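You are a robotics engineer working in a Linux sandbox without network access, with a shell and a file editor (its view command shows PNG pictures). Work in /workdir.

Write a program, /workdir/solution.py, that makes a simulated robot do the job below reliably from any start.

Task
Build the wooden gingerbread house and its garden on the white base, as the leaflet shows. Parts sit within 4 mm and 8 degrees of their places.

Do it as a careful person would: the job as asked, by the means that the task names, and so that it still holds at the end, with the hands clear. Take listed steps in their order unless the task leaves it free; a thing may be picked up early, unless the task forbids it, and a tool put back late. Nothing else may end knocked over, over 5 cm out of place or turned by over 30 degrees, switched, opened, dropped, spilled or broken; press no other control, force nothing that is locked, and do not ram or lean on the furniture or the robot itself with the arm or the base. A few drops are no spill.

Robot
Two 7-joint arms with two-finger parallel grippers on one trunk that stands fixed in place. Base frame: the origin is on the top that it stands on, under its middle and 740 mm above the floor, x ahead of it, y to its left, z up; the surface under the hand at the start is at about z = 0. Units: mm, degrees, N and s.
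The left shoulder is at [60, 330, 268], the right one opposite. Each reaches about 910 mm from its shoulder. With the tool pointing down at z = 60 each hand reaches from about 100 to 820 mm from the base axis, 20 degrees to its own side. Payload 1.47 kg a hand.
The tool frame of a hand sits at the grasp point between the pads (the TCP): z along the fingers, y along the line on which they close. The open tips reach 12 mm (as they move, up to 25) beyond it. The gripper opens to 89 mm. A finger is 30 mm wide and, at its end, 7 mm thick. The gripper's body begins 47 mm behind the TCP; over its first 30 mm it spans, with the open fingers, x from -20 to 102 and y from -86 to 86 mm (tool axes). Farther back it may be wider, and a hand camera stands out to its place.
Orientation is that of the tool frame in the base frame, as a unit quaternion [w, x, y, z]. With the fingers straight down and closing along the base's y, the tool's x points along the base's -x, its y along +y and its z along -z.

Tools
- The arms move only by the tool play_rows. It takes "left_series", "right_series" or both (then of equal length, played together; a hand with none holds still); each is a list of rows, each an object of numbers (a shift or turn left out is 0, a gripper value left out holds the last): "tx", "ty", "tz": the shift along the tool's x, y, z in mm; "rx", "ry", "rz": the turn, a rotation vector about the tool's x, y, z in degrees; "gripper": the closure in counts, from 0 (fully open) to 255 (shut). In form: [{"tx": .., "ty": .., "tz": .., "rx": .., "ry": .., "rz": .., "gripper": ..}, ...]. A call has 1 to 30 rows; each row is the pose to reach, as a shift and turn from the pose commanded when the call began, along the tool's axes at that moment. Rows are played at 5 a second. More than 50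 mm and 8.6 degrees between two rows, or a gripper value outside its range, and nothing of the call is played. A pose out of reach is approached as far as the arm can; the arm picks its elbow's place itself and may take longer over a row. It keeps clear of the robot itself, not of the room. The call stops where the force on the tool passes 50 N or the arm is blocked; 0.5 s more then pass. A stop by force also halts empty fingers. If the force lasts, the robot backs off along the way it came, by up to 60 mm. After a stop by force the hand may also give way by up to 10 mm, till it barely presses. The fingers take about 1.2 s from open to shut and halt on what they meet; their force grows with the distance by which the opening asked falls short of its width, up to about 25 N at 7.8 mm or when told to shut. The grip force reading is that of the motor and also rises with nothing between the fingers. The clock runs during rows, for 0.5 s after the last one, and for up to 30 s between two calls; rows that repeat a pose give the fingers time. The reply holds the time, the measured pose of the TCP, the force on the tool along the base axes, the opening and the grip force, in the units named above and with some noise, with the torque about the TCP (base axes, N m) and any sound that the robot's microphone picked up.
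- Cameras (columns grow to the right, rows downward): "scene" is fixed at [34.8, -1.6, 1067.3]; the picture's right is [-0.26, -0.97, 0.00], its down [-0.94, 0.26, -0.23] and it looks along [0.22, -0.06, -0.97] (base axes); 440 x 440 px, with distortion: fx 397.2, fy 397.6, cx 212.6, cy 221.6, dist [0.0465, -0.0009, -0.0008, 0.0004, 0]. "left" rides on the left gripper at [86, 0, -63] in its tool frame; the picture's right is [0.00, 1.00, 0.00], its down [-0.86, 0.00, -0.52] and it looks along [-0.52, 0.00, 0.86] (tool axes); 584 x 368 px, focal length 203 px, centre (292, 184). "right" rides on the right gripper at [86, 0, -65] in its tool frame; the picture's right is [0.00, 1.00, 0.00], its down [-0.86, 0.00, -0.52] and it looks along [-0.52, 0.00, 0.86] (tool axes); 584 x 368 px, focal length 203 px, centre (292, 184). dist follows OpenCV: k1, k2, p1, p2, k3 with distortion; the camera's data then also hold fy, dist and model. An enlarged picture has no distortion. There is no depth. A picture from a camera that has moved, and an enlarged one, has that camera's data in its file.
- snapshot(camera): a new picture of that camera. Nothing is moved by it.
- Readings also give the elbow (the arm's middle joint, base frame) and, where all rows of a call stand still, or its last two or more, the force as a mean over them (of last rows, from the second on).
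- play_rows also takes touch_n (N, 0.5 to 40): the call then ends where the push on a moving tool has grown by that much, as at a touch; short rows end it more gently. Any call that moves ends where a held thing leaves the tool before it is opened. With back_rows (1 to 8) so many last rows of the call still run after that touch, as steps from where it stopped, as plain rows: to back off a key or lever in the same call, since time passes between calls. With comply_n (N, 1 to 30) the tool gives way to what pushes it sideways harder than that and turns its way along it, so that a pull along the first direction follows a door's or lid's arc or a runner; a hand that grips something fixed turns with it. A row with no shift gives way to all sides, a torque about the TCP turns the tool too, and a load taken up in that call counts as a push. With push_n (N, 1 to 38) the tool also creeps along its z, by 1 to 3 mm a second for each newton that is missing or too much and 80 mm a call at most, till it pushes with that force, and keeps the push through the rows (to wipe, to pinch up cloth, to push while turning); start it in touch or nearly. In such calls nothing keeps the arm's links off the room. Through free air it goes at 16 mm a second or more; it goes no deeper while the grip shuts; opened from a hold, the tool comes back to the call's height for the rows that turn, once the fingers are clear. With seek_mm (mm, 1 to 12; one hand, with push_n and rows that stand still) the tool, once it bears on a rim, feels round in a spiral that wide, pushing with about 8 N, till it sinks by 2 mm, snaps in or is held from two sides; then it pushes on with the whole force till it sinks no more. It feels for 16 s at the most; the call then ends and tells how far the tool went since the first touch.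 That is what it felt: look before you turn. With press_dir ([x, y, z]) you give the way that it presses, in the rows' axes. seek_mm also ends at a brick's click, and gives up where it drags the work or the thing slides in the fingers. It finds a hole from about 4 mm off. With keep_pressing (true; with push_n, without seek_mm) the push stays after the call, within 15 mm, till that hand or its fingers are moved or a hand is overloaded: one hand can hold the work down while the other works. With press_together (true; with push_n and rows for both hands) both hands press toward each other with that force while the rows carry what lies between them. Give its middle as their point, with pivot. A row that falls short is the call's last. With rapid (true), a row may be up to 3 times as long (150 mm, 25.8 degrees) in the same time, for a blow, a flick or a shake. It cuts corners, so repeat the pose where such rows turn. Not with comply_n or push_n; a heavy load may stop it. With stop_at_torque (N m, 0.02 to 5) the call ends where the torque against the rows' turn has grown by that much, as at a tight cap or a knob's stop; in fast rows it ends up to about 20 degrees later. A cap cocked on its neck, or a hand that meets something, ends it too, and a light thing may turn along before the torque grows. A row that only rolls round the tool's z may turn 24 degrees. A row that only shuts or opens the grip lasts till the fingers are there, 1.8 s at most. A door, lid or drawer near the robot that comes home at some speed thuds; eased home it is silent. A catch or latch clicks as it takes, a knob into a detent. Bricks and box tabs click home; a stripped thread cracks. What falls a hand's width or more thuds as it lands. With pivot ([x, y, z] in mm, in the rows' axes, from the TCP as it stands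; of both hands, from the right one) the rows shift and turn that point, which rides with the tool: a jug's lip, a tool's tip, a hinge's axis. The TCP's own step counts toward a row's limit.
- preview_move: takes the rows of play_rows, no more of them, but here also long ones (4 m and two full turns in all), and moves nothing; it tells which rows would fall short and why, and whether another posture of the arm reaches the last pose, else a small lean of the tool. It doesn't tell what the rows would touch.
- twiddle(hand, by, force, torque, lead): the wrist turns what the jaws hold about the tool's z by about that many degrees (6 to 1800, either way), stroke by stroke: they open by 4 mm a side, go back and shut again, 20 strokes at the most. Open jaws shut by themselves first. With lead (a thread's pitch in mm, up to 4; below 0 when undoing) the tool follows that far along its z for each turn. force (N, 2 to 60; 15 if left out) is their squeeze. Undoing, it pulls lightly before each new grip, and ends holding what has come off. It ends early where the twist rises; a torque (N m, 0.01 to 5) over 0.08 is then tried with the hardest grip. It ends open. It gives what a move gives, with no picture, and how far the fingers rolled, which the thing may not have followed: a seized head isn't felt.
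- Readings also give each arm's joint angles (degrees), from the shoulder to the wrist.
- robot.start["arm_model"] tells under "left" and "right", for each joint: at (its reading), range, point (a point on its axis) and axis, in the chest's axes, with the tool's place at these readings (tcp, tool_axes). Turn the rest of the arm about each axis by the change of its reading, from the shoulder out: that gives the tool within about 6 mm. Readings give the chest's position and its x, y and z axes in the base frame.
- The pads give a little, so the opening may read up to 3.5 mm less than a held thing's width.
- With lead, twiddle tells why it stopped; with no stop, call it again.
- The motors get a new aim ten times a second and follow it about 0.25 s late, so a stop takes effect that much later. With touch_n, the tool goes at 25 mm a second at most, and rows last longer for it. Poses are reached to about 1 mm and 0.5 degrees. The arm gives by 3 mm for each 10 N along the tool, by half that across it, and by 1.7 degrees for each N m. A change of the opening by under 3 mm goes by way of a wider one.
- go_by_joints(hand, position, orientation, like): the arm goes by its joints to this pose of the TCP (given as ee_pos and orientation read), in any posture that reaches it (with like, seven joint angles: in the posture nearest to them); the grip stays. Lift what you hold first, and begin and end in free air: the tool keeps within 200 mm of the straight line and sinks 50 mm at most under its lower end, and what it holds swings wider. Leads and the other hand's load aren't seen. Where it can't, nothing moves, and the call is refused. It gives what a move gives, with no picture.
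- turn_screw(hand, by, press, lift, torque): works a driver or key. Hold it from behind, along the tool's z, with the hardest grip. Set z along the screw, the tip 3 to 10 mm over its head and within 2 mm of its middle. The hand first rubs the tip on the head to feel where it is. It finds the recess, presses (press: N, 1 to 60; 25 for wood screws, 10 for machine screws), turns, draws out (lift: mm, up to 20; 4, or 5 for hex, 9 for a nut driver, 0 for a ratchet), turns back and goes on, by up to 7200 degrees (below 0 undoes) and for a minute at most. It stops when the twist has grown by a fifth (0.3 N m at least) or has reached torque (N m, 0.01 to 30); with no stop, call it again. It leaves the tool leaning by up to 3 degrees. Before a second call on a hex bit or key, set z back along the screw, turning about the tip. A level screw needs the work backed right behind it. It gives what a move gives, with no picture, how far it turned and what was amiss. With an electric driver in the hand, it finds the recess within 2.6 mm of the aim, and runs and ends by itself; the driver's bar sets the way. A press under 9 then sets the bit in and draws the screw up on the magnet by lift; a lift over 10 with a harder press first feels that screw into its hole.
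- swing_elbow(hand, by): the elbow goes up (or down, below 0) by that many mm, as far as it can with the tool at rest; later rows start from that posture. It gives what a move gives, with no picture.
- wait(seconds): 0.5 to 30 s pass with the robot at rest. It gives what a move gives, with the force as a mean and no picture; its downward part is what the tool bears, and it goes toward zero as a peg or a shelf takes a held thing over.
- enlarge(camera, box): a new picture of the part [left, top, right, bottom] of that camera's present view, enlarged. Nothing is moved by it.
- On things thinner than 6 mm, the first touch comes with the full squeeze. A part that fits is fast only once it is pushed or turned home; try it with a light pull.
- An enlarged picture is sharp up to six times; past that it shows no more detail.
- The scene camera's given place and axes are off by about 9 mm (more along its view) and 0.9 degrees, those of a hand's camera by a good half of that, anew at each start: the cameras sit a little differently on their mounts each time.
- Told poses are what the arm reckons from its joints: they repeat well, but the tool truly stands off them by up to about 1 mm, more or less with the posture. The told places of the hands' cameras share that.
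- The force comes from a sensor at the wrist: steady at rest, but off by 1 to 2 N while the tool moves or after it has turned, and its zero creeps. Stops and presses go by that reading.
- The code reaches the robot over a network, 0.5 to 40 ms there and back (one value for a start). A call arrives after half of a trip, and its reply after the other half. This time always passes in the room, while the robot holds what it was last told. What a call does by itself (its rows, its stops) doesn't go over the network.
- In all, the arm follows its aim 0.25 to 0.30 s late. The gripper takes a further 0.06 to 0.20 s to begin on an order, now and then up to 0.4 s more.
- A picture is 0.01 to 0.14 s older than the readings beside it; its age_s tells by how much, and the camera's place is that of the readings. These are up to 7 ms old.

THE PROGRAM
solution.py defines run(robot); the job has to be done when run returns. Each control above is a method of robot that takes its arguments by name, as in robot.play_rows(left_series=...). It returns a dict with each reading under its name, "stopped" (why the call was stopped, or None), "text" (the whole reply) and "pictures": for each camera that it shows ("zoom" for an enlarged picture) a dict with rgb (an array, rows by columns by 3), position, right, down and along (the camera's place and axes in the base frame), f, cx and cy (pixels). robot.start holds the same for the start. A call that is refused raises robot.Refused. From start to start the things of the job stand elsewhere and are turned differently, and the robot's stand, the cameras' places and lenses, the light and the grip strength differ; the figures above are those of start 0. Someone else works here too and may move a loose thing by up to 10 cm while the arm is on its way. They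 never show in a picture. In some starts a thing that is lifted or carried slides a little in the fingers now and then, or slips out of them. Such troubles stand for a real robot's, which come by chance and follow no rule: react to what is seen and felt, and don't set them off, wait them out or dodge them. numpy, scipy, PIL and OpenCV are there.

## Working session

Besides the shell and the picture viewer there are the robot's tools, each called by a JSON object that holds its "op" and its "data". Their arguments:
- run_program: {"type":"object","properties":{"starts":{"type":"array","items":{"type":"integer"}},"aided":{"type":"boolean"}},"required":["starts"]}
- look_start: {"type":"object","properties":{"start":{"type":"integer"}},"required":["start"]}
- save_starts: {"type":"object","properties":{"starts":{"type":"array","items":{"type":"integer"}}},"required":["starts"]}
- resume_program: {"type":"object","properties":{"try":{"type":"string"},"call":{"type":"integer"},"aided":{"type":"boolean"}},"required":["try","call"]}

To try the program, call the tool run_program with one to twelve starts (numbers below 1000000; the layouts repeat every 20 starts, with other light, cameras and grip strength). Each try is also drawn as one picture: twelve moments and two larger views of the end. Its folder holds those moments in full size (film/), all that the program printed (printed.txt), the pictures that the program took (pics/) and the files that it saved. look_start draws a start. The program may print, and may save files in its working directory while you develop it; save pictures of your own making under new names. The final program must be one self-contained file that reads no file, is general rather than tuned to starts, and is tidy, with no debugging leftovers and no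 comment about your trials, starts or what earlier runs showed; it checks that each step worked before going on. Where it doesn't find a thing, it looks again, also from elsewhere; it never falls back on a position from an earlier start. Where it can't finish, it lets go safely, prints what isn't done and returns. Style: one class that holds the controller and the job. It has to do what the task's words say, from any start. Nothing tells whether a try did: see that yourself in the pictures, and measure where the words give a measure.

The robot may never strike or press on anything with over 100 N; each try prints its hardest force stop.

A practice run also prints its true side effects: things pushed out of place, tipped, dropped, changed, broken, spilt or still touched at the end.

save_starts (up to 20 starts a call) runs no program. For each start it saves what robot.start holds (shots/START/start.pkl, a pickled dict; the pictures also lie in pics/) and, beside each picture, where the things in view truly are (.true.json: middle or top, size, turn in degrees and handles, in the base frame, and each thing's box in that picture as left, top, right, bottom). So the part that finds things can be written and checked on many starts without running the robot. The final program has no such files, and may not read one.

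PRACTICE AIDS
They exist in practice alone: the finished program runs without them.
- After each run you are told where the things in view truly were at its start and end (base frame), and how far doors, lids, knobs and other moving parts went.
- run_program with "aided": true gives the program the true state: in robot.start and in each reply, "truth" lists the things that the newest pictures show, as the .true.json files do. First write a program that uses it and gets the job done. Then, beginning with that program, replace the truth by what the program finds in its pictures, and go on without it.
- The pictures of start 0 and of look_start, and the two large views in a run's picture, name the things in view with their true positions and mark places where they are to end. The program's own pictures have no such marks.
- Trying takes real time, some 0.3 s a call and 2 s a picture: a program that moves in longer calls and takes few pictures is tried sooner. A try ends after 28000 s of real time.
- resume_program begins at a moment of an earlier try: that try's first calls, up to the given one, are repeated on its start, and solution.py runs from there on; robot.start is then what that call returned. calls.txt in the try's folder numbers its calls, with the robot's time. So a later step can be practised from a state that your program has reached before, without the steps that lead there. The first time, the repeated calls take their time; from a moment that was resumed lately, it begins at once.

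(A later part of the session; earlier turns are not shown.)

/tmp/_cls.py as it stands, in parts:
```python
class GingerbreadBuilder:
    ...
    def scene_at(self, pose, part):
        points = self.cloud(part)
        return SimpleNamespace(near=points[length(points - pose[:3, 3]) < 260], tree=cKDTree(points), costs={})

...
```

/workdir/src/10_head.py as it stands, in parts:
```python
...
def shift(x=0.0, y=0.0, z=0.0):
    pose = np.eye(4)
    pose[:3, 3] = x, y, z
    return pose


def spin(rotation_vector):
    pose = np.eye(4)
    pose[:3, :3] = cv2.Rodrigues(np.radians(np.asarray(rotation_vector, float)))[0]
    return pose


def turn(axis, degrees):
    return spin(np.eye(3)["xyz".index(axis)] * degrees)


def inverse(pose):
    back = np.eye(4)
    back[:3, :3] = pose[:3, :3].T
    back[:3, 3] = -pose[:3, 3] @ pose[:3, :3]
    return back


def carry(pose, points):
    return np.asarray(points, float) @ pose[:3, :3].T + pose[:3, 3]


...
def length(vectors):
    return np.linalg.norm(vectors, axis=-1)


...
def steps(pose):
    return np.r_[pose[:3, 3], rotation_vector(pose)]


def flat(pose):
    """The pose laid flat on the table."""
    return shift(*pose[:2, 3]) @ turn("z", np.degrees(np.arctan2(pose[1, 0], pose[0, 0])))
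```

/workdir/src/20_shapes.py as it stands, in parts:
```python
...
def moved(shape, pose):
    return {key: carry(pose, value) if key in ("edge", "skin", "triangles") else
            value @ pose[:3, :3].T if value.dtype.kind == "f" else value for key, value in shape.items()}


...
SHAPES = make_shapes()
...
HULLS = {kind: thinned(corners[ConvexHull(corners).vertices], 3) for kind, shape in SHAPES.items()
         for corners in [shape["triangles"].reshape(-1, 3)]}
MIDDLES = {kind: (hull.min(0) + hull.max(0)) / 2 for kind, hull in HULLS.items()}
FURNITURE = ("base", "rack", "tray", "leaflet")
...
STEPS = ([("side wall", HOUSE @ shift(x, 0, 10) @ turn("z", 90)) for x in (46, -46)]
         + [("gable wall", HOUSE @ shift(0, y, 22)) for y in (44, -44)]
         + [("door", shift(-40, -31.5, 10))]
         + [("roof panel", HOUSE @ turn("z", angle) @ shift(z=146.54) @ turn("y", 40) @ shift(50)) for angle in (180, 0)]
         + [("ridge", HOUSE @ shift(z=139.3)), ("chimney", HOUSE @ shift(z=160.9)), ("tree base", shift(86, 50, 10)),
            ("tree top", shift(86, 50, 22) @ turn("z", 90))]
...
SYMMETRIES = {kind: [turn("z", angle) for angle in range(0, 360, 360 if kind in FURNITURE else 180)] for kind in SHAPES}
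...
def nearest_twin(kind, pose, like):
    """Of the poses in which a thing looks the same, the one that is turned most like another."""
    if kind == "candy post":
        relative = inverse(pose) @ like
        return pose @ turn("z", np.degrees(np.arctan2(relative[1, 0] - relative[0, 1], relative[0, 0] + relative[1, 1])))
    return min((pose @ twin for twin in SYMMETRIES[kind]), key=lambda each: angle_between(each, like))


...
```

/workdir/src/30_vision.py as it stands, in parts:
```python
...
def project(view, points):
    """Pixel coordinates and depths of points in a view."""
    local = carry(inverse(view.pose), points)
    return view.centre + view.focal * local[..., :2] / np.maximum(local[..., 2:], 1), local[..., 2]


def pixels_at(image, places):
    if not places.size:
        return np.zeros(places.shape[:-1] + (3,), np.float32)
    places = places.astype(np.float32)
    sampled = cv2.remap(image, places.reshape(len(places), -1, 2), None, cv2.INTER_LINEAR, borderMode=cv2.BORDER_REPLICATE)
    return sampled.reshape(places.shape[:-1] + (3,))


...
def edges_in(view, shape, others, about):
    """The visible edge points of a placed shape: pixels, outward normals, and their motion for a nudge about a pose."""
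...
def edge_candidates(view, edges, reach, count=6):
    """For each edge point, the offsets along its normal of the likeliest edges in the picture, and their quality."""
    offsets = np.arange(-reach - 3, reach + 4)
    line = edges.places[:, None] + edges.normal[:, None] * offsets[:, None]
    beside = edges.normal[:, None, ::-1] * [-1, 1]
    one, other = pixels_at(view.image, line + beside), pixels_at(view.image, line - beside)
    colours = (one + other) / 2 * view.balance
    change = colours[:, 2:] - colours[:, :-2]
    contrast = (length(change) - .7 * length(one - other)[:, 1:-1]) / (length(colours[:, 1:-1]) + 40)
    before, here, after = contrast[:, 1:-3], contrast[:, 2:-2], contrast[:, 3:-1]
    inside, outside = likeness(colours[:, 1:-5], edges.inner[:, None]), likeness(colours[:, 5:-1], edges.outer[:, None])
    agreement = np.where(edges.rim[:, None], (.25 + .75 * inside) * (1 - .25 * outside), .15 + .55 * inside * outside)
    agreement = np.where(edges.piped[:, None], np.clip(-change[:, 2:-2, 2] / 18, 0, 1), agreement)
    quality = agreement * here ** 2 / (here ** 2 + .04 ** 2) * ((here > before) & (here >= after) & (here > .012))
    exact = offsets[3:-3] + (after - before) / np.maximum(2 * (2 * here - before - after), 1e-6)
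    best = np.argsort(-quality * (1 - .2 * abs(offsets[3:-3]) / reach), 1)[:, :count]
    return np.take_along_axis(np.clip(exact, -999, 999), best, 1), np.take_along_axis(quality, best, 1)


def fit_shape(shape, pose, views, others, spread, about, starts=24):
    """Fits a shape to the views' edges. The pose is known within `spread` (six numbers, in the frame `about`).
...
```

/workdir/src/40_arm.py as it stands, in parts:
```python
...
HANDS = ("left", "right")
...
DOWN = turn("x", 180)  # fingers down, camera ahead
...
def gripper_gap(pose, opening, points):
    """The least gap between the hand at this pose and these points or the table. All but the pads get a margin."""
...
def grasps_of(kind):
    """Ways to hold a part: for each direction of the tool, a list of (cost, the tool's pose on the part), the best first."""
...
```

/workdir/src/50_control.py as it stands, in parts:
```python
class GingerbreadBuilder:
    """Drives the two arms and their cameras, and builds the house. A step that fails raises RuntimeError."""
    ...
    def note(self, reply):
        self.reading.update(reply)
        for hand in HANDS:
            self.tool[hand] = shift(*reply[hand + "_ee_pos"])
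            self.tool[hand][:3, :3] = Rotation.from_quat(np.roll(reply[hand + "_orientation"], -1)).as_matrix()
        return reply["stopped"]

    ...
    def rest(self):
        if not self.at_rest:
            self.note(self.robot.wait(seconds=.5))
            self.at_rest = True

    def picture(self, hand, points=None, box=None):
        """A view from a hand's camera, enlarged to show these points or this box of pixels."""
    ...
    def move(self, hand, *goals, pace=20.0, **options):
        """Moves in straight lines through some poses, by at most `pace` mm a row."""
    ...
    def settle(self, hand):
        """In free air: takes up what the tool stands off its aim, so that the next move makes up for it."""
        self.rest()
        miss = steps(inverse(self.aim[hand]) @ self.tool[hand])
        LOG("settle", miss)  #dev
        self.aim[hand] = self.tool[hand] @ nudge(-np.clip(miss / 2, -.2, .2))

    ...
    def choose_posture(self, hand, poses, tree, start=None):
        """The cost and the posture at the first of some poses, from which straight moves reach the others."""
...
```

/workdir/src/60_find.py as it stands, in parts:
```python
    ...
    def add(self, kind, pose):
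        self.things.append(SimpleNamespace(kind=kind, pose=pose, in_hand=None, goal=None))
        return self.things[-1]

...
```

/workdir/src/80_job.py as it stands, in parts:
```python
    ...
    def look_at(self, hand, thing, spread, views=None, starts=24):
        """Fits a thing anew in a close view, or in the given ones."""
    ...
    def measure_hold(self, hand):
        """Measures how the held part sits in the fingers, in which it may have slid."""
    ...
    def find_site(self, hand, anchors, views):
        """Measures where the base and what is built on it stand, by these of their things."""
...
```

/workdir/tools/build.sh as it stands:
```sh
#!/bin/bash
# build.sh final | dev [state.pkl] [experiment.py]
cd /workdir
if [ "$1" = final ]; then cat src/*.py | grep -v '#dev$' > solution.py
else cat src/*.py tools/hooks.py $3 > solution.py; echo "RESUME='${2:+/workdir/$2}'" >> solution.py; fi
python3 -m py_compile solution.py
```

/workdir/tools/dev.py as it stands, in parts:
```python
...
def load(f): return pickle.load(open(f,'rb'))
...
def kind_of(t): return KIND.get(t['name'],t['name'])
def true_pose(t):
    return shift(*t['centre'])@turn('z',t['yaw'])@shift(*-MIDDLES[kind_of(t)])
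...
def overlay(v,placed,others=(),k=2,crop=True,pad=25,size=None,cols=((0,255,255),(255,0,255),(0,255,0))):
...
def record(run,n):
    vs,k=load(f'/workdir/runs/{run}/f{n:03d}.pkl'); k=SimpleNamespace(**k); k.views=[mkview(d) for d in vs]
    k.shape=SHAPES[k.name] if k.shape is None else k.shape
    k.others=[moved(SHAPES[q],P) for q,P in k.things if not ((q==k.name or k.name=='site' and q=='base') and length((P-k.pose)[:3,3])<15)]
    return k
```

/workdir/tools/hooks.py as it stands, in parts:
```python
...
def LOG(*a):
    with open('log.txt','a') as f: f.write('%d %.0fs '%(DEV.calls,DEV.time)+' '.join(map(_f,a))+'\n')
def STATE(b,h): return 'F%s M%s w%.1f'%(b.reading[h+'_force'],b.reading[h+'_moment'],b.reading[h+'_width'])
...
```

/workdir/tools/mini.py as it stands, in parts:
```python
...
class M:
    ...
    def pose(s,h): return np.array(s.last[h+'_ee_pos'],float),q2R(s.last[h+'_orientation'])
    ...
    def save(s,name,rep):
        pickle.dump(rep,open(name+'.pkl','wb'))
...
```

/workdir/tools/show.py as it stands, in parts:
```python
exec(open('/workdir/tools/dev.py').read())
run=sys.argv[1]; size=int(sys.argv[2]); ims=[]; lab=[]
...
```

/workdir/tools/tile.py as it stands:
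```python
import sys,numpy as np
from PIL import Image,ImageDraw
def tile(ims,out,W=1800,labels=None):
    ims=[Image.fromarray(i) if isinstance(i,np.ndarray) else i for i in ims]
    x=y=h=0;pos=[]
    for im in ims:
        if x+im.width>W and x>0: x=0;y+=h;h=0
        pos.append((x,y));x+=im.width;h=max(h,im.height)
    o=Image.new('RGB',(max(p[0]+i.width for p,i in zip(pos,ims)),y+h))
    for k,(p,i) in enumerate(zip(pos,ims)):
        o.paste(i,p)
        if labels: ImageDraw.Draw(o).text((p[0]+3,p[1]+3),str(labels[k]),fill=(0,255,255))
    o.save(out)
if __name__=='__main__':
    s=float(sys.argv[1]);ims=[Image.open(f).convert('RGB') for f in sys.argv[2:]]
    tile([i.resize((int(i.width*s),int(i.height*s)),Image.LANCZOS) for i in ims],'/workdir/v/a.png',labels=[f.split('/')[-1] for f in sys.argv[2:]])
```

```bash
cd /workdir && cat > /tmp/e1.py <<'E'
def experiment(b):
    h='left'; part=b.held[h]
    goal=nearest_twin(part.kind,b.base.pose@STEPS[1][1],b.tool[h]@part.in_hand)
    for x,y,roll,pitch in ((0,20,0,0),(0,20,0,4),(0,20,0,-4),(0,20,6,0),(0,20,6,2),(5,0,0,4),(-5,2,0,4)):
        c=np.array([62*(1 if pitch>=0 else -1),4,0])
        def vertex(T): return carry(inverse(goal)@T@part.in_hand,c)-c-(0,0,12)
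        def at(z): return goal@shift(*c+(x,y,12+z))@spin((-roll,pitch,0))@shift(*-c)@inverse(part.in_hand)
        b.move(h,at(4),pace=8); b.rest(); F0=np.array(b.reading[h+'_force']);M0=np.array(b.reading[h+'_moment']); out=[]
        for z in (-1,-2.2,-3.4,-4.6):
            b.move(h,at(z),pace=2)
            out.append('%.1f:F%.1f M%.2f'%(vertex(b.tool[h])[2],b.reading[h+'_force'][2]-F0[2],((np.array(b.reading[h+'_moment'])-M0)@goal[:3,:3])[1]))
        LOG(x,y,roll,pitch,*out)
        if pitch==4: b.look_at(h,part,(2,.7,2,.5,2,.5))
        b.move(h,at(4),pace=4)
    b.measure_hold(h)
E
tools/build.sh dev runs/018_start3/state117.pkl /tmp/e1.py
```

```text
(no output)
```

{"op": "resume_program", "data": {"try": "018_start3", "call": 117}}

```text
start 3: the program ran to its end; ended at 205 s after 58 calls; force stops 0; side effects: house side is still touched; picture: runs/020_start3/film.png
truly, at the start (base frame, mm): snow base middle [333.0, 22.0, 11.0], turned -89.0 degrees; side wall middle [332.0, 370.0, 54.0], turned -89.0 degrees; side wall middle [264.0, 369.0, 54.0], turned -89.0 degrees; gable wall middle [468.0, 371.0, 72.0], turned -89.0 degrees; gable wall middle [400.0, 370.0, 72.0], turned -89.0 degrees; roof panel middle [156.0, -181.0, 13.0], turned 9.0 degrees; roof panel middle [425.0, -192.0, 33.0], turned -90.0 degrees; icing ridge middle [322.0, -369.0, 29.0], turned 9.0 degrees; chimney middle [425.0, -313.0, 26.0], turned 143.0 degrees; toy door middle [266.0, 232.0, 42.0], turned -89.0 degrees; tree base middle [402.0, 233.0, 43.0], turned -89.0 degrees; tree top middle [470.0, 234.0, 51.0], turned -89.0 degrees; cookie figure middle [334.0, 233.0, 50.0], turned -89.0 degrees; candy post middle [524.0, -240.0, 30.0],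 turned -24.0 degrees; candy post middle [465.0, -269.0, 40.0], turned -22.0 degrees; gingerbread house leaflet middle [630.0, 30.0, 133.0], turned -90.0 degrees
truly, at the end (base frame, mm): snow base middle [334.0, 22.0, 11.0], turned -89.0 degrees; side wall middle [355.0, 110.0, 75.0], turned -178.0 degrees; side wall middle [359.0, 16.0, 54.0], turned -179.0 degrees; gable wall middle [468.0, 371.0, 72.0], turned -89.0 degrees; gable wall middle [400.0, 370.0, 72.0], turned -89.0 degrees; roof panel middle [156.0, -181.0, 13.0], turned 9.0 degrees; roof panel middle [425.0, -192.0, 33.0], turned -90.0 degrees; icing ridge middle [322.0, -369.0, 29.0], turned 9.0 degrees; chimney middle [425.0, -313.0, 26.0], turned 143.0 degrees; toy door middle [266.0, 232.0, 42.0], turned -89.0 degrees; tree base middle [402.0, 233.0, 43.0], turned -89.0 degrees; tree top middle [470.0, 234.0, 51.0], turned -89.0 degrees; cookie figure middle [334.0, 233.0, 50.0], turned -89.0 degrees; candy post middle [524.0, -240.0, 30.0], turned -24.0 degrees; candy post middle [465.0, -269.0, 40.0], turned -22.0 degrees; wall board middle [367.0, 318.0, 11.0], turned -89.0 degrees
```

```bash
cd /workdir && cat runs/020*/log.txt | cut -d' ' -f3-
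```

```text
0 20 0 0 -0.8:F-0.2 M-0.01 -1.0:F2.6 M0.03 -1.0:F5.4 M0.08 -1.0:F7.4 M0.12
0 20 0 4 -0.9:F0.4 M-0.05 -1.0:F2.3 M-0.14 -1.0:F5.1 M-0.18 -1.1:F6.9 M-0.25
#1 held side wall 0.84(0.85 0.80) n141 [-0.14 0.06 0.22 0.13 -0.03 -0.06]
0 20 0 -4 -0.6:F0.2 M-0.01 -0.6:F2.8 M0.11 -0.6:F4.9 M0.18 -1.2:F6.1 M0.27
0 20 6 0 -0.8:F1.4 M-0.04 -0.9:F3.3 M-0.01 -0.9:F4.7 M0.02 -0.9:F7.0 M0.05
0 20 6 2 -0.9:F0.6 M0.05 -0.9:F2.4 M-0.05 -0.9:F4.0 M-0.13 -1.0:F6.3 M-0.19
5 0 0 4 -0.7:F0.4 M0.02 -0.7:F2.5 M-0.12 -0.7:F5.3 M-0.17 -1.1:F6.7 M-0.20
#2 held side wall 0.83(0.83 0.82) n141 [-0.05 0.07 0.01 0.07 -0.23 -0.05]
-5 2 0 4 -1.0:F0.7 M-0.01 -1.0:F3.0 M-0.09 -0.9:F5.1 M-0.17 -1.3:F7.1 M-0.20
#3 held side wall 0.85(0.85 0.81) n145 [0.28 0.10 -0.37 0.09 0.09 -0.07]
#4 held side wall 0.81(0.82 0.79) n144 [0.10 0.04 -0.05 0.03 0.14 -0.02]
#5 held side wall 0.82(0.83 0.79) n144 [0.15 0.04 -0.16 0.02 0.20 -0.02]
end, real 85 s
```

```bash
cd /workdir && cat > /tmp/e1.py <<'E'
def experiment(b):
    h='left'; part=b.held[h]; seen=set()
    for mode in ('seek','comply'):
      for x,y,yaw in ((.7,.7,0),(1.5,1.5,0),(-2.5,-1.5,0),(1.2,-1.2,.6)):
        goal=nearest_twin(part.kind,b.base.pose@STEPS[1][1],b.tool[h]@part.in_hand)
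        def at(z): return goal@shift(x,y,12+z)@turn('z',yaw)@inverse(part.in_hand)
        def log(tag):
            txt=[l for l in b.reading['text'].split('\n') if not l.startswith(('left_','right_','chest','time','head','left joints'))]
            LOG(tag,steps(inverse(goal)@b.tool[h]@part.in_hand),STATE(b,h),txt)
        b.move(h,at(4),pace=8); b.settle(h)
        b.move(h,at(-5),pace=1,touch_n=3); LOG(mode,x,y,steps(inverse(goal)@b.tool[h]@part.in_hand))
        if mode=='seek': b.note(b.robot.play_rows(left_series=[{}]*2,push_n=8,seek_mm=4))
        else: b.note(b.robot.play_rows(left_series=[{}]*15,push_n=7,comply_n=1.5))
        b.aim[h]=b.tool[h]; log('after')
        b.move(h,shift(z=26-(inverse(goal)@b.tool[h]@part.in_hand)[2,3])@b.aim[h],pace=4); b.settle(h)
        part.in_hand=(lambda f: inverse(b.tool[h])@f.pose)(b.look_at(h,part,(3,.7,3,.5,3,.5),None,100))
        b.find_site(h,[b.base],[b.picture(h, carry(b.base.pose, HULLS["base"]))])
E
tools/build.sh dev runs/018_start3/state117.pkl /tmp/e1.py
```

```text
(no output)
```

{"op": "resume_program", "data": {"try": "018_start3", "call": 117}}

```text
start 3: the program ran to its end; ended at 246 s after 65 calls; force stops 0; side effects: house side is still touched; picture: runs/021_start3/film.png
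truly, at the start (base frame, mm): snow base middle [333.0, 22.0, 11.0], turned -89.0 degrees; side wall middle [332.0, 370.0, 54.0], turned -89.0 degrees; side wall middle [264.0, 369.0, 54.0], turned -89.0 degrees; gable wall middle [468.0, 371.0, 72.0], turned -89.0 degrees; gable wall middle [400.0, 370.0, 72.0], turned -89.0 degrees; roof panel middle [156.0, -181.0, 13.0], turned 9.0 degrees; roof panel middle [425.0, -192.0, 33.0], turned -90.0 degrees; icing ridge middle [322.0, -369.0, 29.0], turned 9.0 degrees; chimney middle [425.0, -313.0, 26.0], turned 143.0 degrees; toy door middle [266.0, 232.0, 42.0], turned -89.0 degrees; tree base middle [402.0, 233.0, 43.0], turned -89.0 degrees; tree top middle [470.0, 234.0, 51.0], turned -89.0 degrees; cookie figure middle [334.0, 233.0, 50.0], turned -89.0 degrees; candy post middle [524.0, -240.0, 30.0], turned -24.0 degrees; candy post middle [465.0, -269.0, 40.0], turned -22.0 degrees; gingerbread house leaflet middle [630.0, 30.0, 133.0], turned -90.0 degrees
truly, at the end (base frame, mm): snow base middle [333.0, 22.0, 11.0], turned -89.0 degrees; side wall middle [356.0, 109.0, 76.0], turned -178.0 degrees; side wall middle [359.0, 16.0, 54.0], turned -179.0 degrees; gable wall middle [468.0, 371.0, 72.0], turned -89.0 degrees; gable wall middle [400.0, 370.0, 72.0], turned -89.0 degrees; roof panel middle [156.0, -181.0, 13.0], turned 9.0 degrees; roof panel middle [425.0, -192.0, 33.0], turned -90.0 degrees; icing ridge middle [322.0, -369.0, 29.0], turned 9.0 degrees; chimney middle [425.0, -313.0, 26.0], turned 143.0 degrees; toy door middle [266.0, 232.0, 42.0], turned -89.0 degrees; tree base middle [402.0, 233.0, 43.0], turned -89.0 degrees; tree top middle [470.0, 234.0, 51.0], turned -89.0 degrees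; cookie figure middle [334.0, 233.0, 50.0], turned -89.0 degrees; candy post middle [524.0, -240.0, 30.0], turned -24.0 degrees; candy post middle [465.0, -269.0, 40.0], turned -22.0 degrees; wall board middle [367.0, 318.0, 11.0], turned -89.0 degrees
```

```bash
cd /workdir && cat runs/021*/log.txt | cut -d' ' -f2-
```

```text
157s settle [0.10 0.25 -0.14 0.02 0.05 -0.17]
159s seek 0.70 0.70 [0.37 0.58 10.14 0.02 -0.05 0.05]
162s STOP play_rows stopped in row 2 (left hand): it sank and bears again, or is held from two sides; the commanded pose
162s after [-0.99 0.01 -1.05 0.02 0.29 -0.18] F[0.0, 0.2, 0.7] M[-0.01, -0.02, -0.01] w8.0 ['the left tool went since the first touch: [-0.7, 0.0, -10.8]', 'stopped in row 2 (left hand): it sank and bears again, or is held from two sides; the commanded pose is now the measured one']
165s settle [0.20 0.10 0.15 0.00 0.00 0.00]
165s #1 held side wall 0.76(0.76 0.79) n145 [-0.27 0.09 0.13 -0.01 -0.12 -0.03]
165s #2 site site 0.84(0.84 0.97) n357 [-0.03 -0.23 -0.18 -0.10 -0.00 -0.10]
167s settle [-0.23 -0.16 -0.35 0.01 0.15 -0.07]
170s seek 1.50 1.50 [1.51 1.27 11.25 0.01 -0.04 -0.05]
177s STOP play_rows stopped in row 2 (left hand): it sank and bears again, or is held from two sides; the commanded pose
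177s after [4.98 -0.31 4.08 -0.82 -1.86 0.41] F[0.2, 0.0, 0.8] M[0.02, 0.01, 0.0] w8.0 ['the left tool went since the first touch: [0.2, -0.1, -6.9]', 'stopped in row 2 (left hand): it sank and bears again, or is held from two sides; the commanded pose is now the measured one']
180s settle [0.32 -0.09 -0.37 0.00 -0.11 -0.00]
180s #3 held side wall 0.90(0.90 0.82) n139 [-0.39 0.00 -1.13 0.05 3.99 -0.01]
180s #4 site site 0.82(0.82 0.97) n348 [0.18 0.16 0.38 0.03 -0.01 0.09]
182s settle [-0.51 0.14 0.01 0.11 -0.14 -0.10]
184s seek -2.50 -1.50 [-2.67 -0.79 10.63 0.11 0.25 0.10]
189s STOP play_rows stopped in row 2 (left hand): it sank and bears again, or is held from two sides; the commanded pose
189s after [-2.48 -0.03 4.22 0.49 2.66 -0.03] F[-0.2, 0.0, 0.2] M[-0.03, 0.08, 0.0] w8.0 ['the left tool went since the first touch: [3.4, 0.8, -6.3]', 'stopped in row 2 (left hand): it sank and bears again, or is held from two sides; the commanded pose is now the measured one']
192s settle [-0.04 -0.20 -0.41 -0.00 0.11 -0.00]
192s #5 held side wall 0.86(0.86 0.83) n145 [0.65 -0.00 -0.94 0.02 -2.98 -0.02]
192s #6 site site 0.89(0.89 0.97) n332 [-0.30 0.12 -0.10 -0.08 0.04 -0.10]
194s settle [-0.03 0.31 -0.43 -0.29 0.16 -0.07]
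196s seek 1.20 -1.20 [1.85 -2.25 11.23 -0.28 -0.05 0.68]
201s STOP play_rows stopped in row 2 (left hand): it sank and bears again, or is held from two sides; the commanded pose
201s after [-0.11 -0.03 -0.97 -0.63 -0.16 -0.01] F[-0.6, 0.0, 0.8] M[0.08, 0.01, 0.03] w8.0 ['the left tool went since the first touch: [-2.1, 2.6, -12.1]', 'stopped in row 2 (left hand): it sank and bears again, or is held from two sides; the commanded pose is now the measured one']
204s settle [0.61 0.01 0.46 -0.11 -0.00 0.00]
204s #7 held side wall 0.79(0.79 0.81) n143 [-0.41 0.01 0.26 0.03 -0.28 0.01]
204s #8 site site 0.81(0.81 0.97) n349 [0.10 -0.40 -0.25 0.10 -0.03 0.07]
207s settle [-0.11 -0.21 -0.01 -0.22 -0.10 0.10]
209s comply 0.70 0.70 [0.01 -0.12 9.52 -0.22 0.10 -0.10]
212s after [-0.64 0.17 -1.27 0.24 0.33 0.01] F[-1.4, 0.1, 6.2] M[-0.02, -0.12, 0.02] w8.0 []
216s settle [-0.83 -1.01 3.19 0.12 -0.23 0.11]
216s #9 held side wall 0.84(0.85 0.79) n142 [0.40 -0.08 -0.45 -0.20 0.47 0.02]
216s #10 site site 0.79(0.79 0.97) n344 [-0.19 -0.15 0.20 0.09 -0.04 -0.01]
217s settle [-0.76 -0.07 0.54 0.19 -0.17 0.11]
220s comply 1.50 1.50 [2.18 0.50 10.98 -0.50 -0.05 -0.11]
223s after [2.58 0.40 8.39 -0.07 -1.89 0.11] F[-3.3, -0.2, 6.3] M[0.0, -0.16, 0.01] w8.0 []
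226s settle [-0.22 -1.20 3.31 0.12 -0.46 -0.11]
226s #11 held side wall 0.86(0.87 0.79) n139 [-0.02 0.01 -0.32 -0.07 0.62 0.02]
226s #12 site site 0.84(0.84 0.98) n343 [-0.02 0.35 0.09 -0.12 0.02 0.02]
228s settle [0.09 -0.25 0.37 0.22 -0.01 -0.20]
229s comply -2.50 -1.50 [-2.31 -1.06 11.14 0.34 0.12 0.19]
233s after [-2.64 -0.45 8.31 0.60 1.84 0.42] F[2.0, -0.1, 5.3] M[0.01, 0.12, 0.01] w8.0 []
236s settle [-2.61 -0.54 2.96 0.23 0.00 0.11]
236s #13 held side wall 0.86(0.86 0.81) n144 [0.19 -0.01 -0.15 0.07 -0.53 0.01]
236s #14 site site 0.84(0.84 0.97) n335 [-0.13 0.36 -0.10 0.03 0.05 0.02]
238s settle [-0.29 -0.31 0.13 0.47 -0.22 -0.14]
240s comply 1.20 -1.20 [1.27 -1.00 11.68 0.01 0.23 0.73]
243s after [0.40 -1.25 10.88 -0.10 0.34 0.96] F[0.2, 0.1, 6.4] M[-0.04, 0.11, 0.0] w8.0 []
245s settle [-1.25 -1.14 4.05 0.23 -0.22 -0.00]
245s #15 held side wall 0.83(0.85 0.78) n142 [-0.10 -0.05 0.14 -0.00 0.03 0.05]
245s #16 site site 0.81(0.81 0.96) n338 [0.10 -0.02 0.35 -0.08 -0.03 0.05]
245s end, real 190 s
```

```bash
cd /workdir
cat > /tmp/a.py <<'E'
exec(open('/workdir/tools/dev.py').read())
def resid(k,gam=1):
    out=[]
    for v in k.views:
        v.image=cv2.GaussianBlur((255*(v.raw/255.)**gam).astype(np.float32),(0,0),.7)
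        e=edges_in(v,moved(k.shape,k.pose),k.others,np.eye(4)); o,q=edge_candidates(v,e,4)
        m=q*np.exp(-.5*(o/.8)**2); i=m.argmax(1); o=o[np.arange(len(o)),i]; ok=(m.max(1)>.15)&~e.piped&(abs(o)<1.5)
        g=(pixels_at(v.image,e.places+2*e.normal)-pixels_at(v.image,e.places-2*e.normal)).sum(1)
        out.append('f%.0f brighter outside %.2f (%d) darker outside %.2f (%d)'%(v.focal,o[ok&(g>30)].mean(),(ok&(g>30)).sum(),o[ok&(g<-30)].mean(),(ok&(g<-30)).sum()))
    return out
import warnings; warnings.simplefilter('ignore')
for run,ns in (('018_start3',(5,10,15,20,26,27)),('018_start11',(5,10,13,15,17))):
    for n in ns:
        k=record(run,n); print(run,n,k.name,resid(k),'\n      lin',resid(k,2.2))
k=record('018_start3',26); v=k.views[0]; k2=record('018_start3',27)
v.raw=(255*(v.raw/255.)**.6).astype(np.uint8)
im=overlay(v,[moved(k.shape,k.pose),moved(k2.shape,k2.pose)],[moved(k.shape,k.pose)],k=10,crop=False)
p=(project(v,carry(k.pose,[(62,0,0),(-62,0,0)]))[0]*10).astype(int); x=p[0,0]
Image.fromarray(np.hstack([im[i*920:(i+1)*920,x-220:x+220] for i in range(4)])).save('v/a.png')
E
python3 /tmp/a.py
```

```text
018_start3 5 base ['f380 brighter outside -0.45 (72) darker outside 0.13 (381)'] 
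      lin ['f380 brighter outside -0.08 (4) darker outside 0.18 (335)']
018_start3 10 side wall ['f324 brighter outside -0.20 (104) darker outside -0.06 (37)'] 
      lin ['f324 brighter outside -0.11 (52) darker outside 0.12 (7)']
018_start3 15 site ['f331 brighter outside -0.66 (15) darker outside 0.03 (264)', 'f208 brighter outside -0.52 (17) darker outside 0.08 (253)'] 
      lin ['f331 brighter outside -0.44 (2) darker outside -0.08 (249)', 'f208 brighter outside -0.01 (3) darker outside 0.12 (253)']
018_start3 20 side wall ['f354 brighter outside -0.20 (112) darker outside 0.11 (23)'] 
      lin ['f354 brighter outside -0.21 (95) darker outside nan (0)']
018_start3 26 side wall ['f247 brighter outside -0.29 (97) darker outside 0.32 (24)'] 
      lin ['f247 brighter outside -0.29 (75) darker outside nan (0)']
018_start3 27 site ['f329 brighter outside -0.70 (6) darker outside -0.08 (216)', 'f208 brighter outside -0.49 (9) darker outside 0.06 (226)'] 
      lin ['f329 brighter outside -0.51 (3) darker outside -0.15 (212)', 'f208 brighter outside -0.15 (5) darker outside 0.13 (220)']
018_start11 5 base ['f401 brighter outside -0.52 (44) darker outside 0.17 (345)'] 
      lin ['f401 brighter outside 0.53 (2) darker outside -0.00 (330)']
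018_start11 10 side wall ['f314 brighter outside -0.40 (72) darker outside 0.14 (39)'] 
      lin ['f314 brighter outside -0.08 (30) darker outside 0.00 (8)']
018_start11 13 side wall ['f238 brighter outside 0.17 (78) darker outside 0.43 (23)'] 
      lin ['f238 brighter outside 0.42 (51) darker outside nan (0)']
018_start11 15 site ['f317 brighter outside -0.45 (7) darker outside 0.06 (278)', 'f203 brighter outside -0.46 (12) darker outside 0.15 (282)'] 
      lin ['f317 brighter outside -0.35 (1) darker outside -0.26 (258)', 'f203 brighter outside -0.04 (3) darker outside -0.02 (263)']
018_start11 17 side wall ['f344 brighter outside -0.20 (117) darker outside 0.13 (35)'] 
      lin ['f344 brighter outside 0.05 (102) darker outside -0.39 (4)']
```

View /workdir/v/a.png

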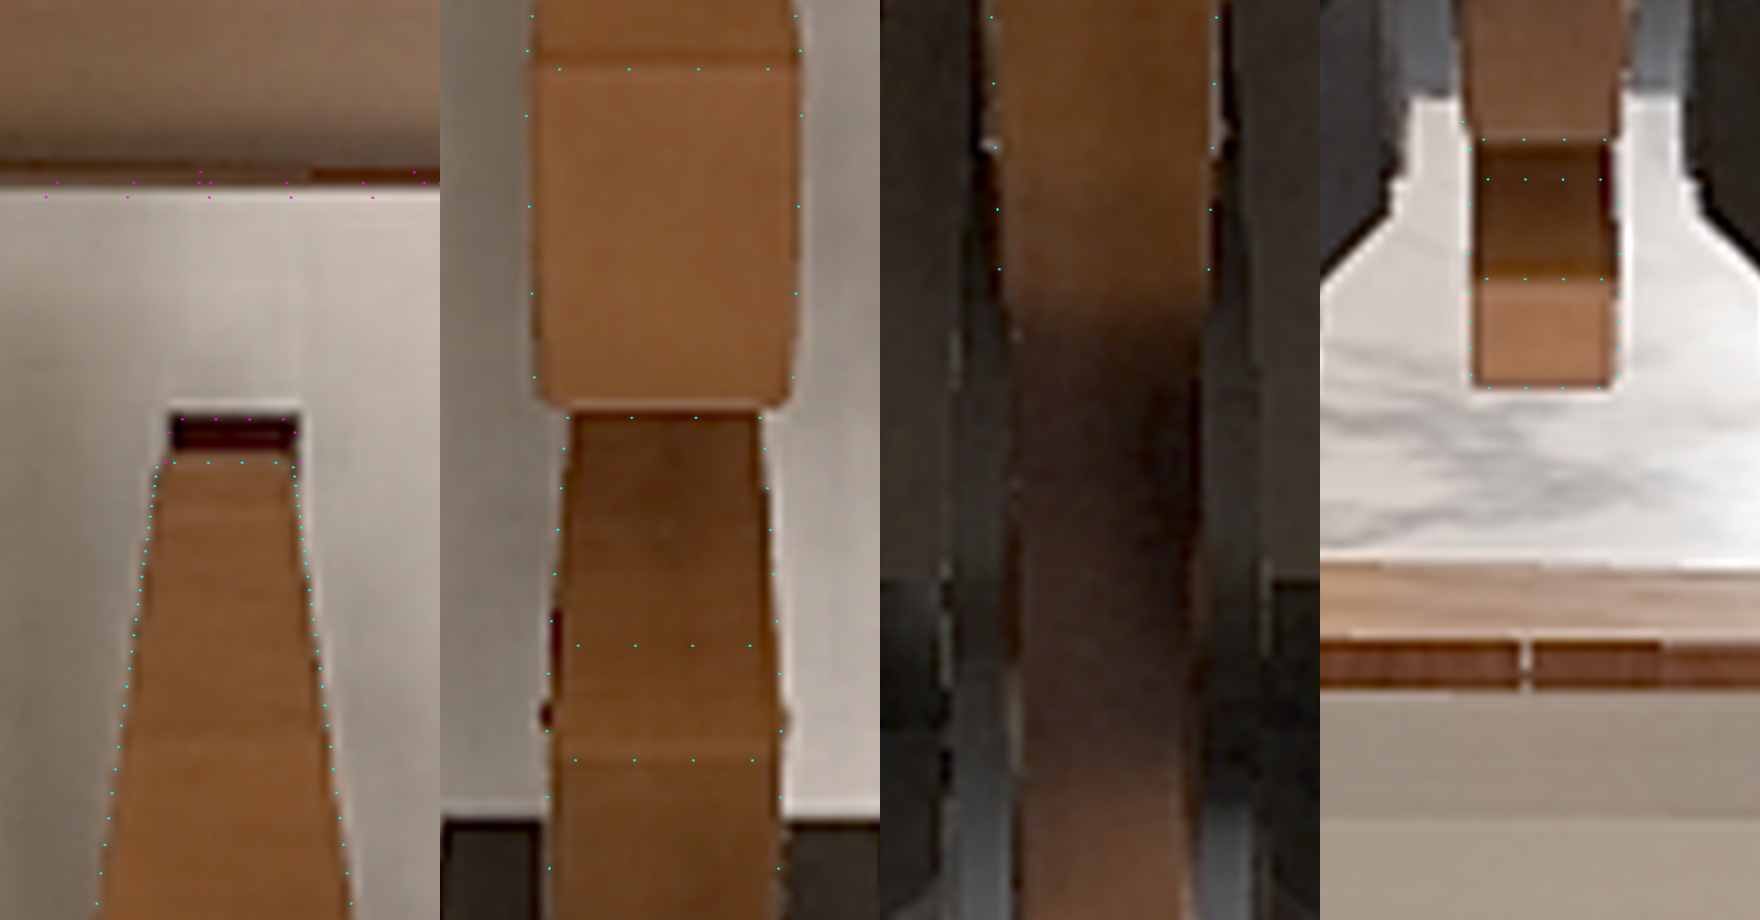

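```bash
cd /workdir && cat > /tmp/a.py <<'E'
exec(open('/workdir/tools/dev.py').read())
def reg(a,b):
    s=b.focal/a.focal; W0=np.array([[s,0,b.centre[0]-s*a.centre[0]],[0,s,b.centre[1]-s*a.centre[1]]],np.float32)
    g=lambda v: cv2.GaussianBlur(v.raw.mean(2).astype(np.float32),(0,0),1.0*v.focal/200)
    c,W=cv2.findTransformECC(g(a),g(b),W0.copy(),cv2.MOTION_AFFINE,(3,60,1e-7),None,1)
    d=W-W0; return 'f %.0f%s vs %.0f%s  TL %s BR %s'%(a.focal,a.size,b.focal,b.size,d@[0,0,1],d@[*a.size,1])
for run,ns in (('018_start3',(15,18,27,30,33)),('018_start11',(15,24,33))):
    for n in ns:
        vs=sorted(record(run,n).views+record(run,n-1).views,key=lambda v:v.focal)
        print(run,n,reg(vs[1],vs[0]),'|',reg(vs[2],vs[0]))
        print('    ',[(np.round((np.array([292,184])-(v.centre+.5)*202.7/v.focal),2).tolist(),np.round(v.size*202.7/v.focal,2).tolist()) for v in vs])
E
python3 /tmp/a.py
```

```text
018_start3 15 f 248[584 368] vs 208[584 368]  TL [-0.05  0.  ] BR [0.06 0.1 ] | f 331[584 368] vs 208[584 368]  TL [-0.13 -0.07] BR [0.15 0.12]
     [([7.44, 8.55], [570.49, 359.49]), ([53.92, 64.18], [478.29, 301.39]), ([105.91, 55.22], [357.96, 225.56])]
018_start3 18 f 248[584 368] vs 212[584 368]  TL [0.05 0.1 ] BR [0.07 0.06] | f 334[584 368] vs 212[584 368]  TL [-0.03  0.16] BR [0.12 0.02]
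     [([12.01, 16.02], [558.64, 352.02]), ([53.72, 65.06], [477.71, 301.02]), ([104.85, 59.38], [354.85, 223.6])]
018_start3 27 f 247[584 368] vs 208[584 368]  TL [ 0.03 -0.06] BR [ 0.05 -0.06] | f 329[584 368] vs 208[584 368]  TL [ 0.01 -0.09] BR [0.08 0.03]
     [([9.69, 8.46], [570.49, 359.49]), ([53.31, 64.45], [479.84, 302.37]), ([224.39, 55.56], [359.59, 226.59])]
018_start3 30 f 247[584 368] vs 212[584 368]  TL [-0.07  0.  ] BR [-0.    0.01] | f 331[584 368] vs 212[584 368]  TL [-0.03 -0.25] BR [0.06 0.1 ]
     [([9.9, 15.93], [558.64, 352.02]), ([53.03, 64.76], [479.26, 302.0]), ([226.58, 57.99], [357.42, 225.22])]
018_start3 33 f 248[584 368] vs 207[584 368]  TL [ 0.03 -0.03] BR [ 0.06 -0.  ] | f 328[584 368] vs 207[584 368]  TL [0.03 0.01] BR [0.18 0.06]
     [([12.47, 7.82], [571.59, 360.18]), ([53.67, 65.33], [478.29, 301.39]), ([222.49, 56.5], [361.46, 227.77])]
018_start11 15 f 238[584 368] vs 203[584 368]  TL [-0.11 -0.07] BR [0.03 0.17] | f 317[584 368] vs 203[584 368]  TL [-0.23 -0.4 ] BR [0.04 0.26]
     [([0.0, 0.0], [584.0, 368.0]), ([66.37, 54.27], [497.8, 313.68]), ([102.35, 49.93], [373.55, 235.39])]
018_start11 24 f 235[584 368] vs 203[584 368]  TL [-0.01  0.02] BR [-0.02  0.03] | f 324[584 368] vs 203[584 368]  TL [-0.04 -0.15] BR [0.06 0.12]
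     [([0.0, 0.0], [584.0, 368.0]), ([64.53, 50.42], [503.95, 317.55]), ([218.85, 51.33], [365.14, 230.09])]
018_start11 33 f 311[584 368] vs 270[584 368]  TL [0.08 0.02] BR [-0.04  0.11] | f 367[584 368] vs 270[584 368]  TL [-0.01  0.17] BR [0.01 0.03]
     [([86.67, 56.41], [439.08, 276.68]), ([112.18, 34.35], [380.63, 239.85]), ([212.56, -0.03], [322.64, 203.31])]
```

```bash
cd /workdir && python3 - <<'E'
s=open('src/30_vision.py').read()
s=s.replace("""    contrast = (length(change) - .7 * length(one - other)[:, 1:-1]) / (length(colours[:, 1:-1]) + 40)
    before, here, after = contrast[:, 1:-3], contrast[:, 2:-2], contrast[:, 3:-1]
""","""    steepness = length(change)
    before, here, after = steepness[:, 1:-3], steepness[:, 2:-2], steepness[:, 3:-1]
    contrast = (here - .7 * length(one - other)[:, 3:-3]) / (length(colours[:, 3:-3]) + 40)
""")
s=s.replace("agreement * here ** 2 / (here ** 2 + .04 ** 2) * ((here > before) & (here >= after) & (here > .012))","agreement * contrast ** 2 / (contrast ** 2 + .04 ** 2) * ((here > before) & (here >= after) & (contrast > .012))")
open('src/30_vision.py','w').write(s)
E
cat > /tmp/a.py <<'E'
exec(open('/workdir/tools/dev.py').read())
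def resid(k,P):
    out=[]
    for v in k.views:
        e=edges_in(v,moved(k.shape,P),k.others,np.eye(4)); o,q=edge_candidates(v,e,4)
        m=q*np.exp(-.5*(o/.8)**2); i=m.argmax(1); o=o[np.arange(len(o)),i]; ok=(m.max(1)>.15)&~e.piped&(abs(o)<1.5)
        g=(pixels_at(v.image,e.places+2*e.normal)-pixels_at(v.image,e.places-2*e.normal)).sum(1)
        out.append('%.2f (%d) %.2f (%d)'%(o[ok&(g>30)].mean(),(ok&(g>30)).sum(),o[ok&(g<-30)].mean(),(ok&(g<-30)).sum()))
    return out
import warnings; warnings.simplefilter('ignore')
for run,ns in (('018_start3',(5,10,15,20,26,27)),('018_start11',(5,10,13,15,17))):
    for n in ns:
        k=record(run,n); A=k.about if k.about is not None else k.pose; f=fit_shape(k.shape,k.pose,k.views,k.others,(2,2,2,1,1,1),A)
        print(run,n,k.name,'%.2f'%f.score,steps(inverse(A)@f.pose@inverse(k.pose)@A),resid(k,f.pose))
E
python3 /tmp/a.py
```

```text
018_start3 5 base 0.90 [ 0.01 -0.01 -0.35  0.03 -0.03 -0.  ] ['-0.02 (83) -0.07 (375)']
018_start3 10 side wall 0.92 [-0.    0.06 -0.03  0.25  0.    0.01] ['0.12 (102) -0.04 (39)']
018_start3 15 site 0.81 [ 0.05 -0.29 -0.34  0.04  0.05 -0.  ] ['-0.23 (43) -0.11 (262)', '-0.28 (38) -0.02 (253)']
018_start3 20 side wall 0.92 [-0.12 -0.09 -0.15 -0.14  0.16  0.  ] ['0.08 (113) -0.07 (22)']
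018_start3 26 side wall 0.89 [ 0.3   0.03 -0.3  -0.    0.12 -0.  ] ['-0.11 (98) 0.19 (22)']
018_start3 27 site 0.84 [ 0.05 -0.4  -0.64  0.02 -0.12 -0.02] ['-0.12 (21) -0.06 (211)', '-0.27 (17) 0.01 (224)']
018_start11 5 base 0.86 [ 0.29 -0.01 -0.49 -0.02  0.23 -0.03] ['-0.33 (83) 0.07 (363)']
018_start11 10 side wall 0.84 [-0.25  0.   -0.4   0.12  0.13 -0.12] ['-0.07 (46) 0.04 (70)']
018_start11 13 side wall 0.64 [-0.32  0.4   0.23 -0.85 -0.18 -0.09] ['-0.31 (51) 0.18 (51)']
018_start11 15 site 0.80 [ 0.07 -0.26 -0.41 -0.    0.02  0.01] ['-0.42 (30) -0.08 (283)', '-0.52 (37) 0.05 (273)']
018_start11 17 side wall 0.73 [-0.14 -0.04 -0.15 -0.16  0.14 -0.26] ['-0.10 (120) 0.04 (42)']
```

```bash
cd /workdir && cat >> tools/dev.py <<'E'
def world(s,upto=0):
    b=GingerbreadBuilder(SimpleNamespace(start=load(f'/workdir/shots/{s}/start.pkl')))
    truth=[t for t in load(f'/workdir/data/truth{s}.pkl') if kind_of(t) in SHAPES]; found=load(f'/workdir/data/found{s}.pkl')
    for t in truth:
        k=kind_of(t); P=true_pose(t)
        if t['tilt']>1 or k=='leaflet': P=min([f for f in found if f.kind==k],key=lambda f:length(carry(f.pose,MIDDLES[k])-t['centre'])).pose
        th=b.add(k,flat(P) if k in FURNITURE else P)
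        if k=='base': b.base=th
    if not any(t.kind=='rack' for t in b.things): b.add('rack',flat([f for f in found if f.kind=='rack'][0].pose))
    b.left_limit=max(495,[t for t in b.things if t.kind=='rack'][0].pose[1,3]+250)
    for k,G in STEPS[:upto]:
        t=[t for t in b.things if t.kind==k and t.goal is None][0]; t.pose=b.base.pose@G; t.goal=G
    return b
E
cat > /tmp/a.py <<'E'
exec(open('/workdir/tools/dev.py').read())
for s in range(20):
    T=load(f'data/s{s}.pkl')[1]; pickle.dump(T,open(f'data/truth{s}.pkl','wb'))
    d={kind_of(t):t for t in T}
    print(s,len([t for t in T if kind_of(t) in SHAPES]),*['%s %s %.0f'%(k,np.array(d[k]['centre'][:2]).astype(int),d[k]['yaw']) for k in('base','rack','tray','leaflet') if k in d],[t['name'] for t in T if kind_of(t) not in SHAPES])
b=world(11,4); part=[t for t in b.things if t.kind=='door'][0]; goal=b.base.pose@STEPS[4][1]
src,tg=b.scene_at(part.pose,part),b.scene_at(goal,part)
for options in grasps_of('door'):
    for c,g in options[:1]+options[-1:]:
        print(steps(g@DOWN),[round(gripper_gap(goal@tw@g,41,tg.near),1) for tw in SYMMETRIES['door']],[round(gripper_gap(part.pose@tw@g,43,src.near),1) for tw in SYMMETRIES['door']],
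          [[round(float(b.choose_posture(h,[P@tw@g],tg.tree)[0]),0) for tw in SYMMETRIES['door']] for P in (goal,part.pose) for h in HANDS])
E
python3 /tmp/a.py
```

```text
0 17 base [306 -91] -178 rack [361 214] -95 leaflet [626 -23] -89 []
1 17 base [295 -77] 0 rack [347 182] -90 leaflet [ 614 -102] -89 []
2 17 base [184 154] 0 rack [371 407] -87 tray [ 360 -130] -89 []
3 17 base [333  22] -89 rack [367 318] -89 leaflet [630  30] -90 []
4 17 base [284  24] 0 rack [352 314] -91 leaflet [630  30] -90 []
5 16 base [313  64] 2 rack [355 320] -90 []
6 17 base [336  26] -89 rack [366 316] -86 leaflet [630  30] -90 []
7 17 base [237 -26] -17 rack [325 266] -90 leaflet [580 -20] -90 []
8 17 base [ 280 -101] -175 rack [362 209] -86 tray [ 355 -360] -90 []
9 17 base [355 130] -90 tray [ 355 -160] -90 leaflet [627 144] -91 ['napkin']
10 17 base [207 -47] 3 rack [360 207] -89 leaflet [630 -70] -90 []
11 17 base [328  39] -91 rack [364 316] -90 leaflet [621  16] -89 []
12 17 base [363 -63] -92 rack [355 220] -90 leaflet [ 624 -103] -92 []
13 17 base [273 -87] -167 rack [307 196] -88 leaflet [578 -92] -89 []
14 16 base [374 199] -1 rack [343 495] -80 ['napkin']
15 17 base [304 -69] -16 rack [305 223] -88 leaflet [ 580 -112] -89 []
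16 16 base [266  75] -94 leaflet [580  80] -90 ['napkin']
17 17 base [ 308 -118] -18 rack [316 169] -90 leaflet [ 580 -120] -90 []
18 17 base [265  15] 174 rack [362 301] -85 leaflet [630  30] -90 []
19 17 base [306  21] 5 rack [348 310] -83 leaflet [632  26] -90 []
[-0.  0. 54. -0. -0. 90.] [-19.4, -19.4] [10.0, 10.0] [[34.0, 21.0], [34.0, 17.0], [54.0, 45.0], [34.0, 16.0]]
[ -0.   -10.    58.05  -0.    -0.    90.  ] [-9.8, -18.8] [10.0, 10.0] [[35.0, 22.0], [33.0, 16.0], [58.0, 39.0], [35.0, 16.0]]
[ -0.    -4.14  53.46  11.77 -11.77  89.44] [-5.6, -19.5] [10.0, 10.0] [[49.0, 23.0], [45.0, 19.0], [132.0, 24.0], [43.0, 18.0]]
[ -0.   -14.85  54.78  11.77 -11.77  89.44] [0.5, -14.6] [10.0, 10.0] [[47.0, 26.0], [46.0, 18.0], [131.0, 24.0], [43.0, 18.0]]
[ -0.     4.14  53.46 -11.77  11.77  89.44] [-19.5, -5.6] [8.4, 10.0] [[34.0, 31.0], [34.0, 24.0], [30.0, 149.0], [35.0, 22.0]]
[ -0.    -4.47  59.96 -11.77  11.77  89.44] [-20.0, -9.7] [10.0, 10.0] [[53.0, 29.0], [34.0, 24.0], [31.0, 149.0], [35.0, 21.0]]
[ -0.    -8.    51.86  23.51 -23.51  87.75] [-3.3, -15.1] [8.5, 6.7] [[62.0, 40.0], [58.0, 34.0], [inf, 40.0], [52.0, 21.0]]
[ -0.   -18.69  50.36  23.51 -23.51  87.75] [-5.1, -15.2] [10.0, -3.3] [[65.0, 40.0], [58.0, 34.0], [inf, 46.0], [56.0, 22.0]]
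[ -0.     8.    51.86 -23.51  23.51  87.75] [-10.9, -3.3] [-11.4, 8.5] [[48.0, 37.0], [48.0, 33.0], [34.0, inf], [37.0, 28.0]]
[ -0.     1.36  60.36 -23.51  23.51  87.75] [-13.8, -4.4] [-1.4, 10.0] [[34.0, 37.0], [33.0, 33.0], [32.0, inf], [36.0, 28.0]]
[ -0.   -11.31  49.31  35.18 -35.18  84.92] [-3.2, -39.3] [6.7, -12.1] [[99.0, 75.0], [71.0, 68.0], [inf, 43.0], [66.0, 30.0]]
[ -0.   -21.25  45.11  35.18 -35.18  84.92] [0.9, -39.5] [5.5, -16.4] [[112.0, 67.0], [90.0, 60.0], [inf, 41.0], [69.0, 34.0]]
[ -0.    11.31  49.31 -35.18  35.18  84.92] [-39.3, -3.2] [-19.4, 6.7] [[81.0, 72.0], [80.0, 45.0], [30.0, inf], [44.0, 40.0]]
[ -0.     7.11  59.25 -35.18  35.18  84.92] [-30.7, -2.8] [-19.4, 10.0] [[70.0, 65.0], [69.0, 38.0], [29.0, inf], [43.0, 44.0]]
```

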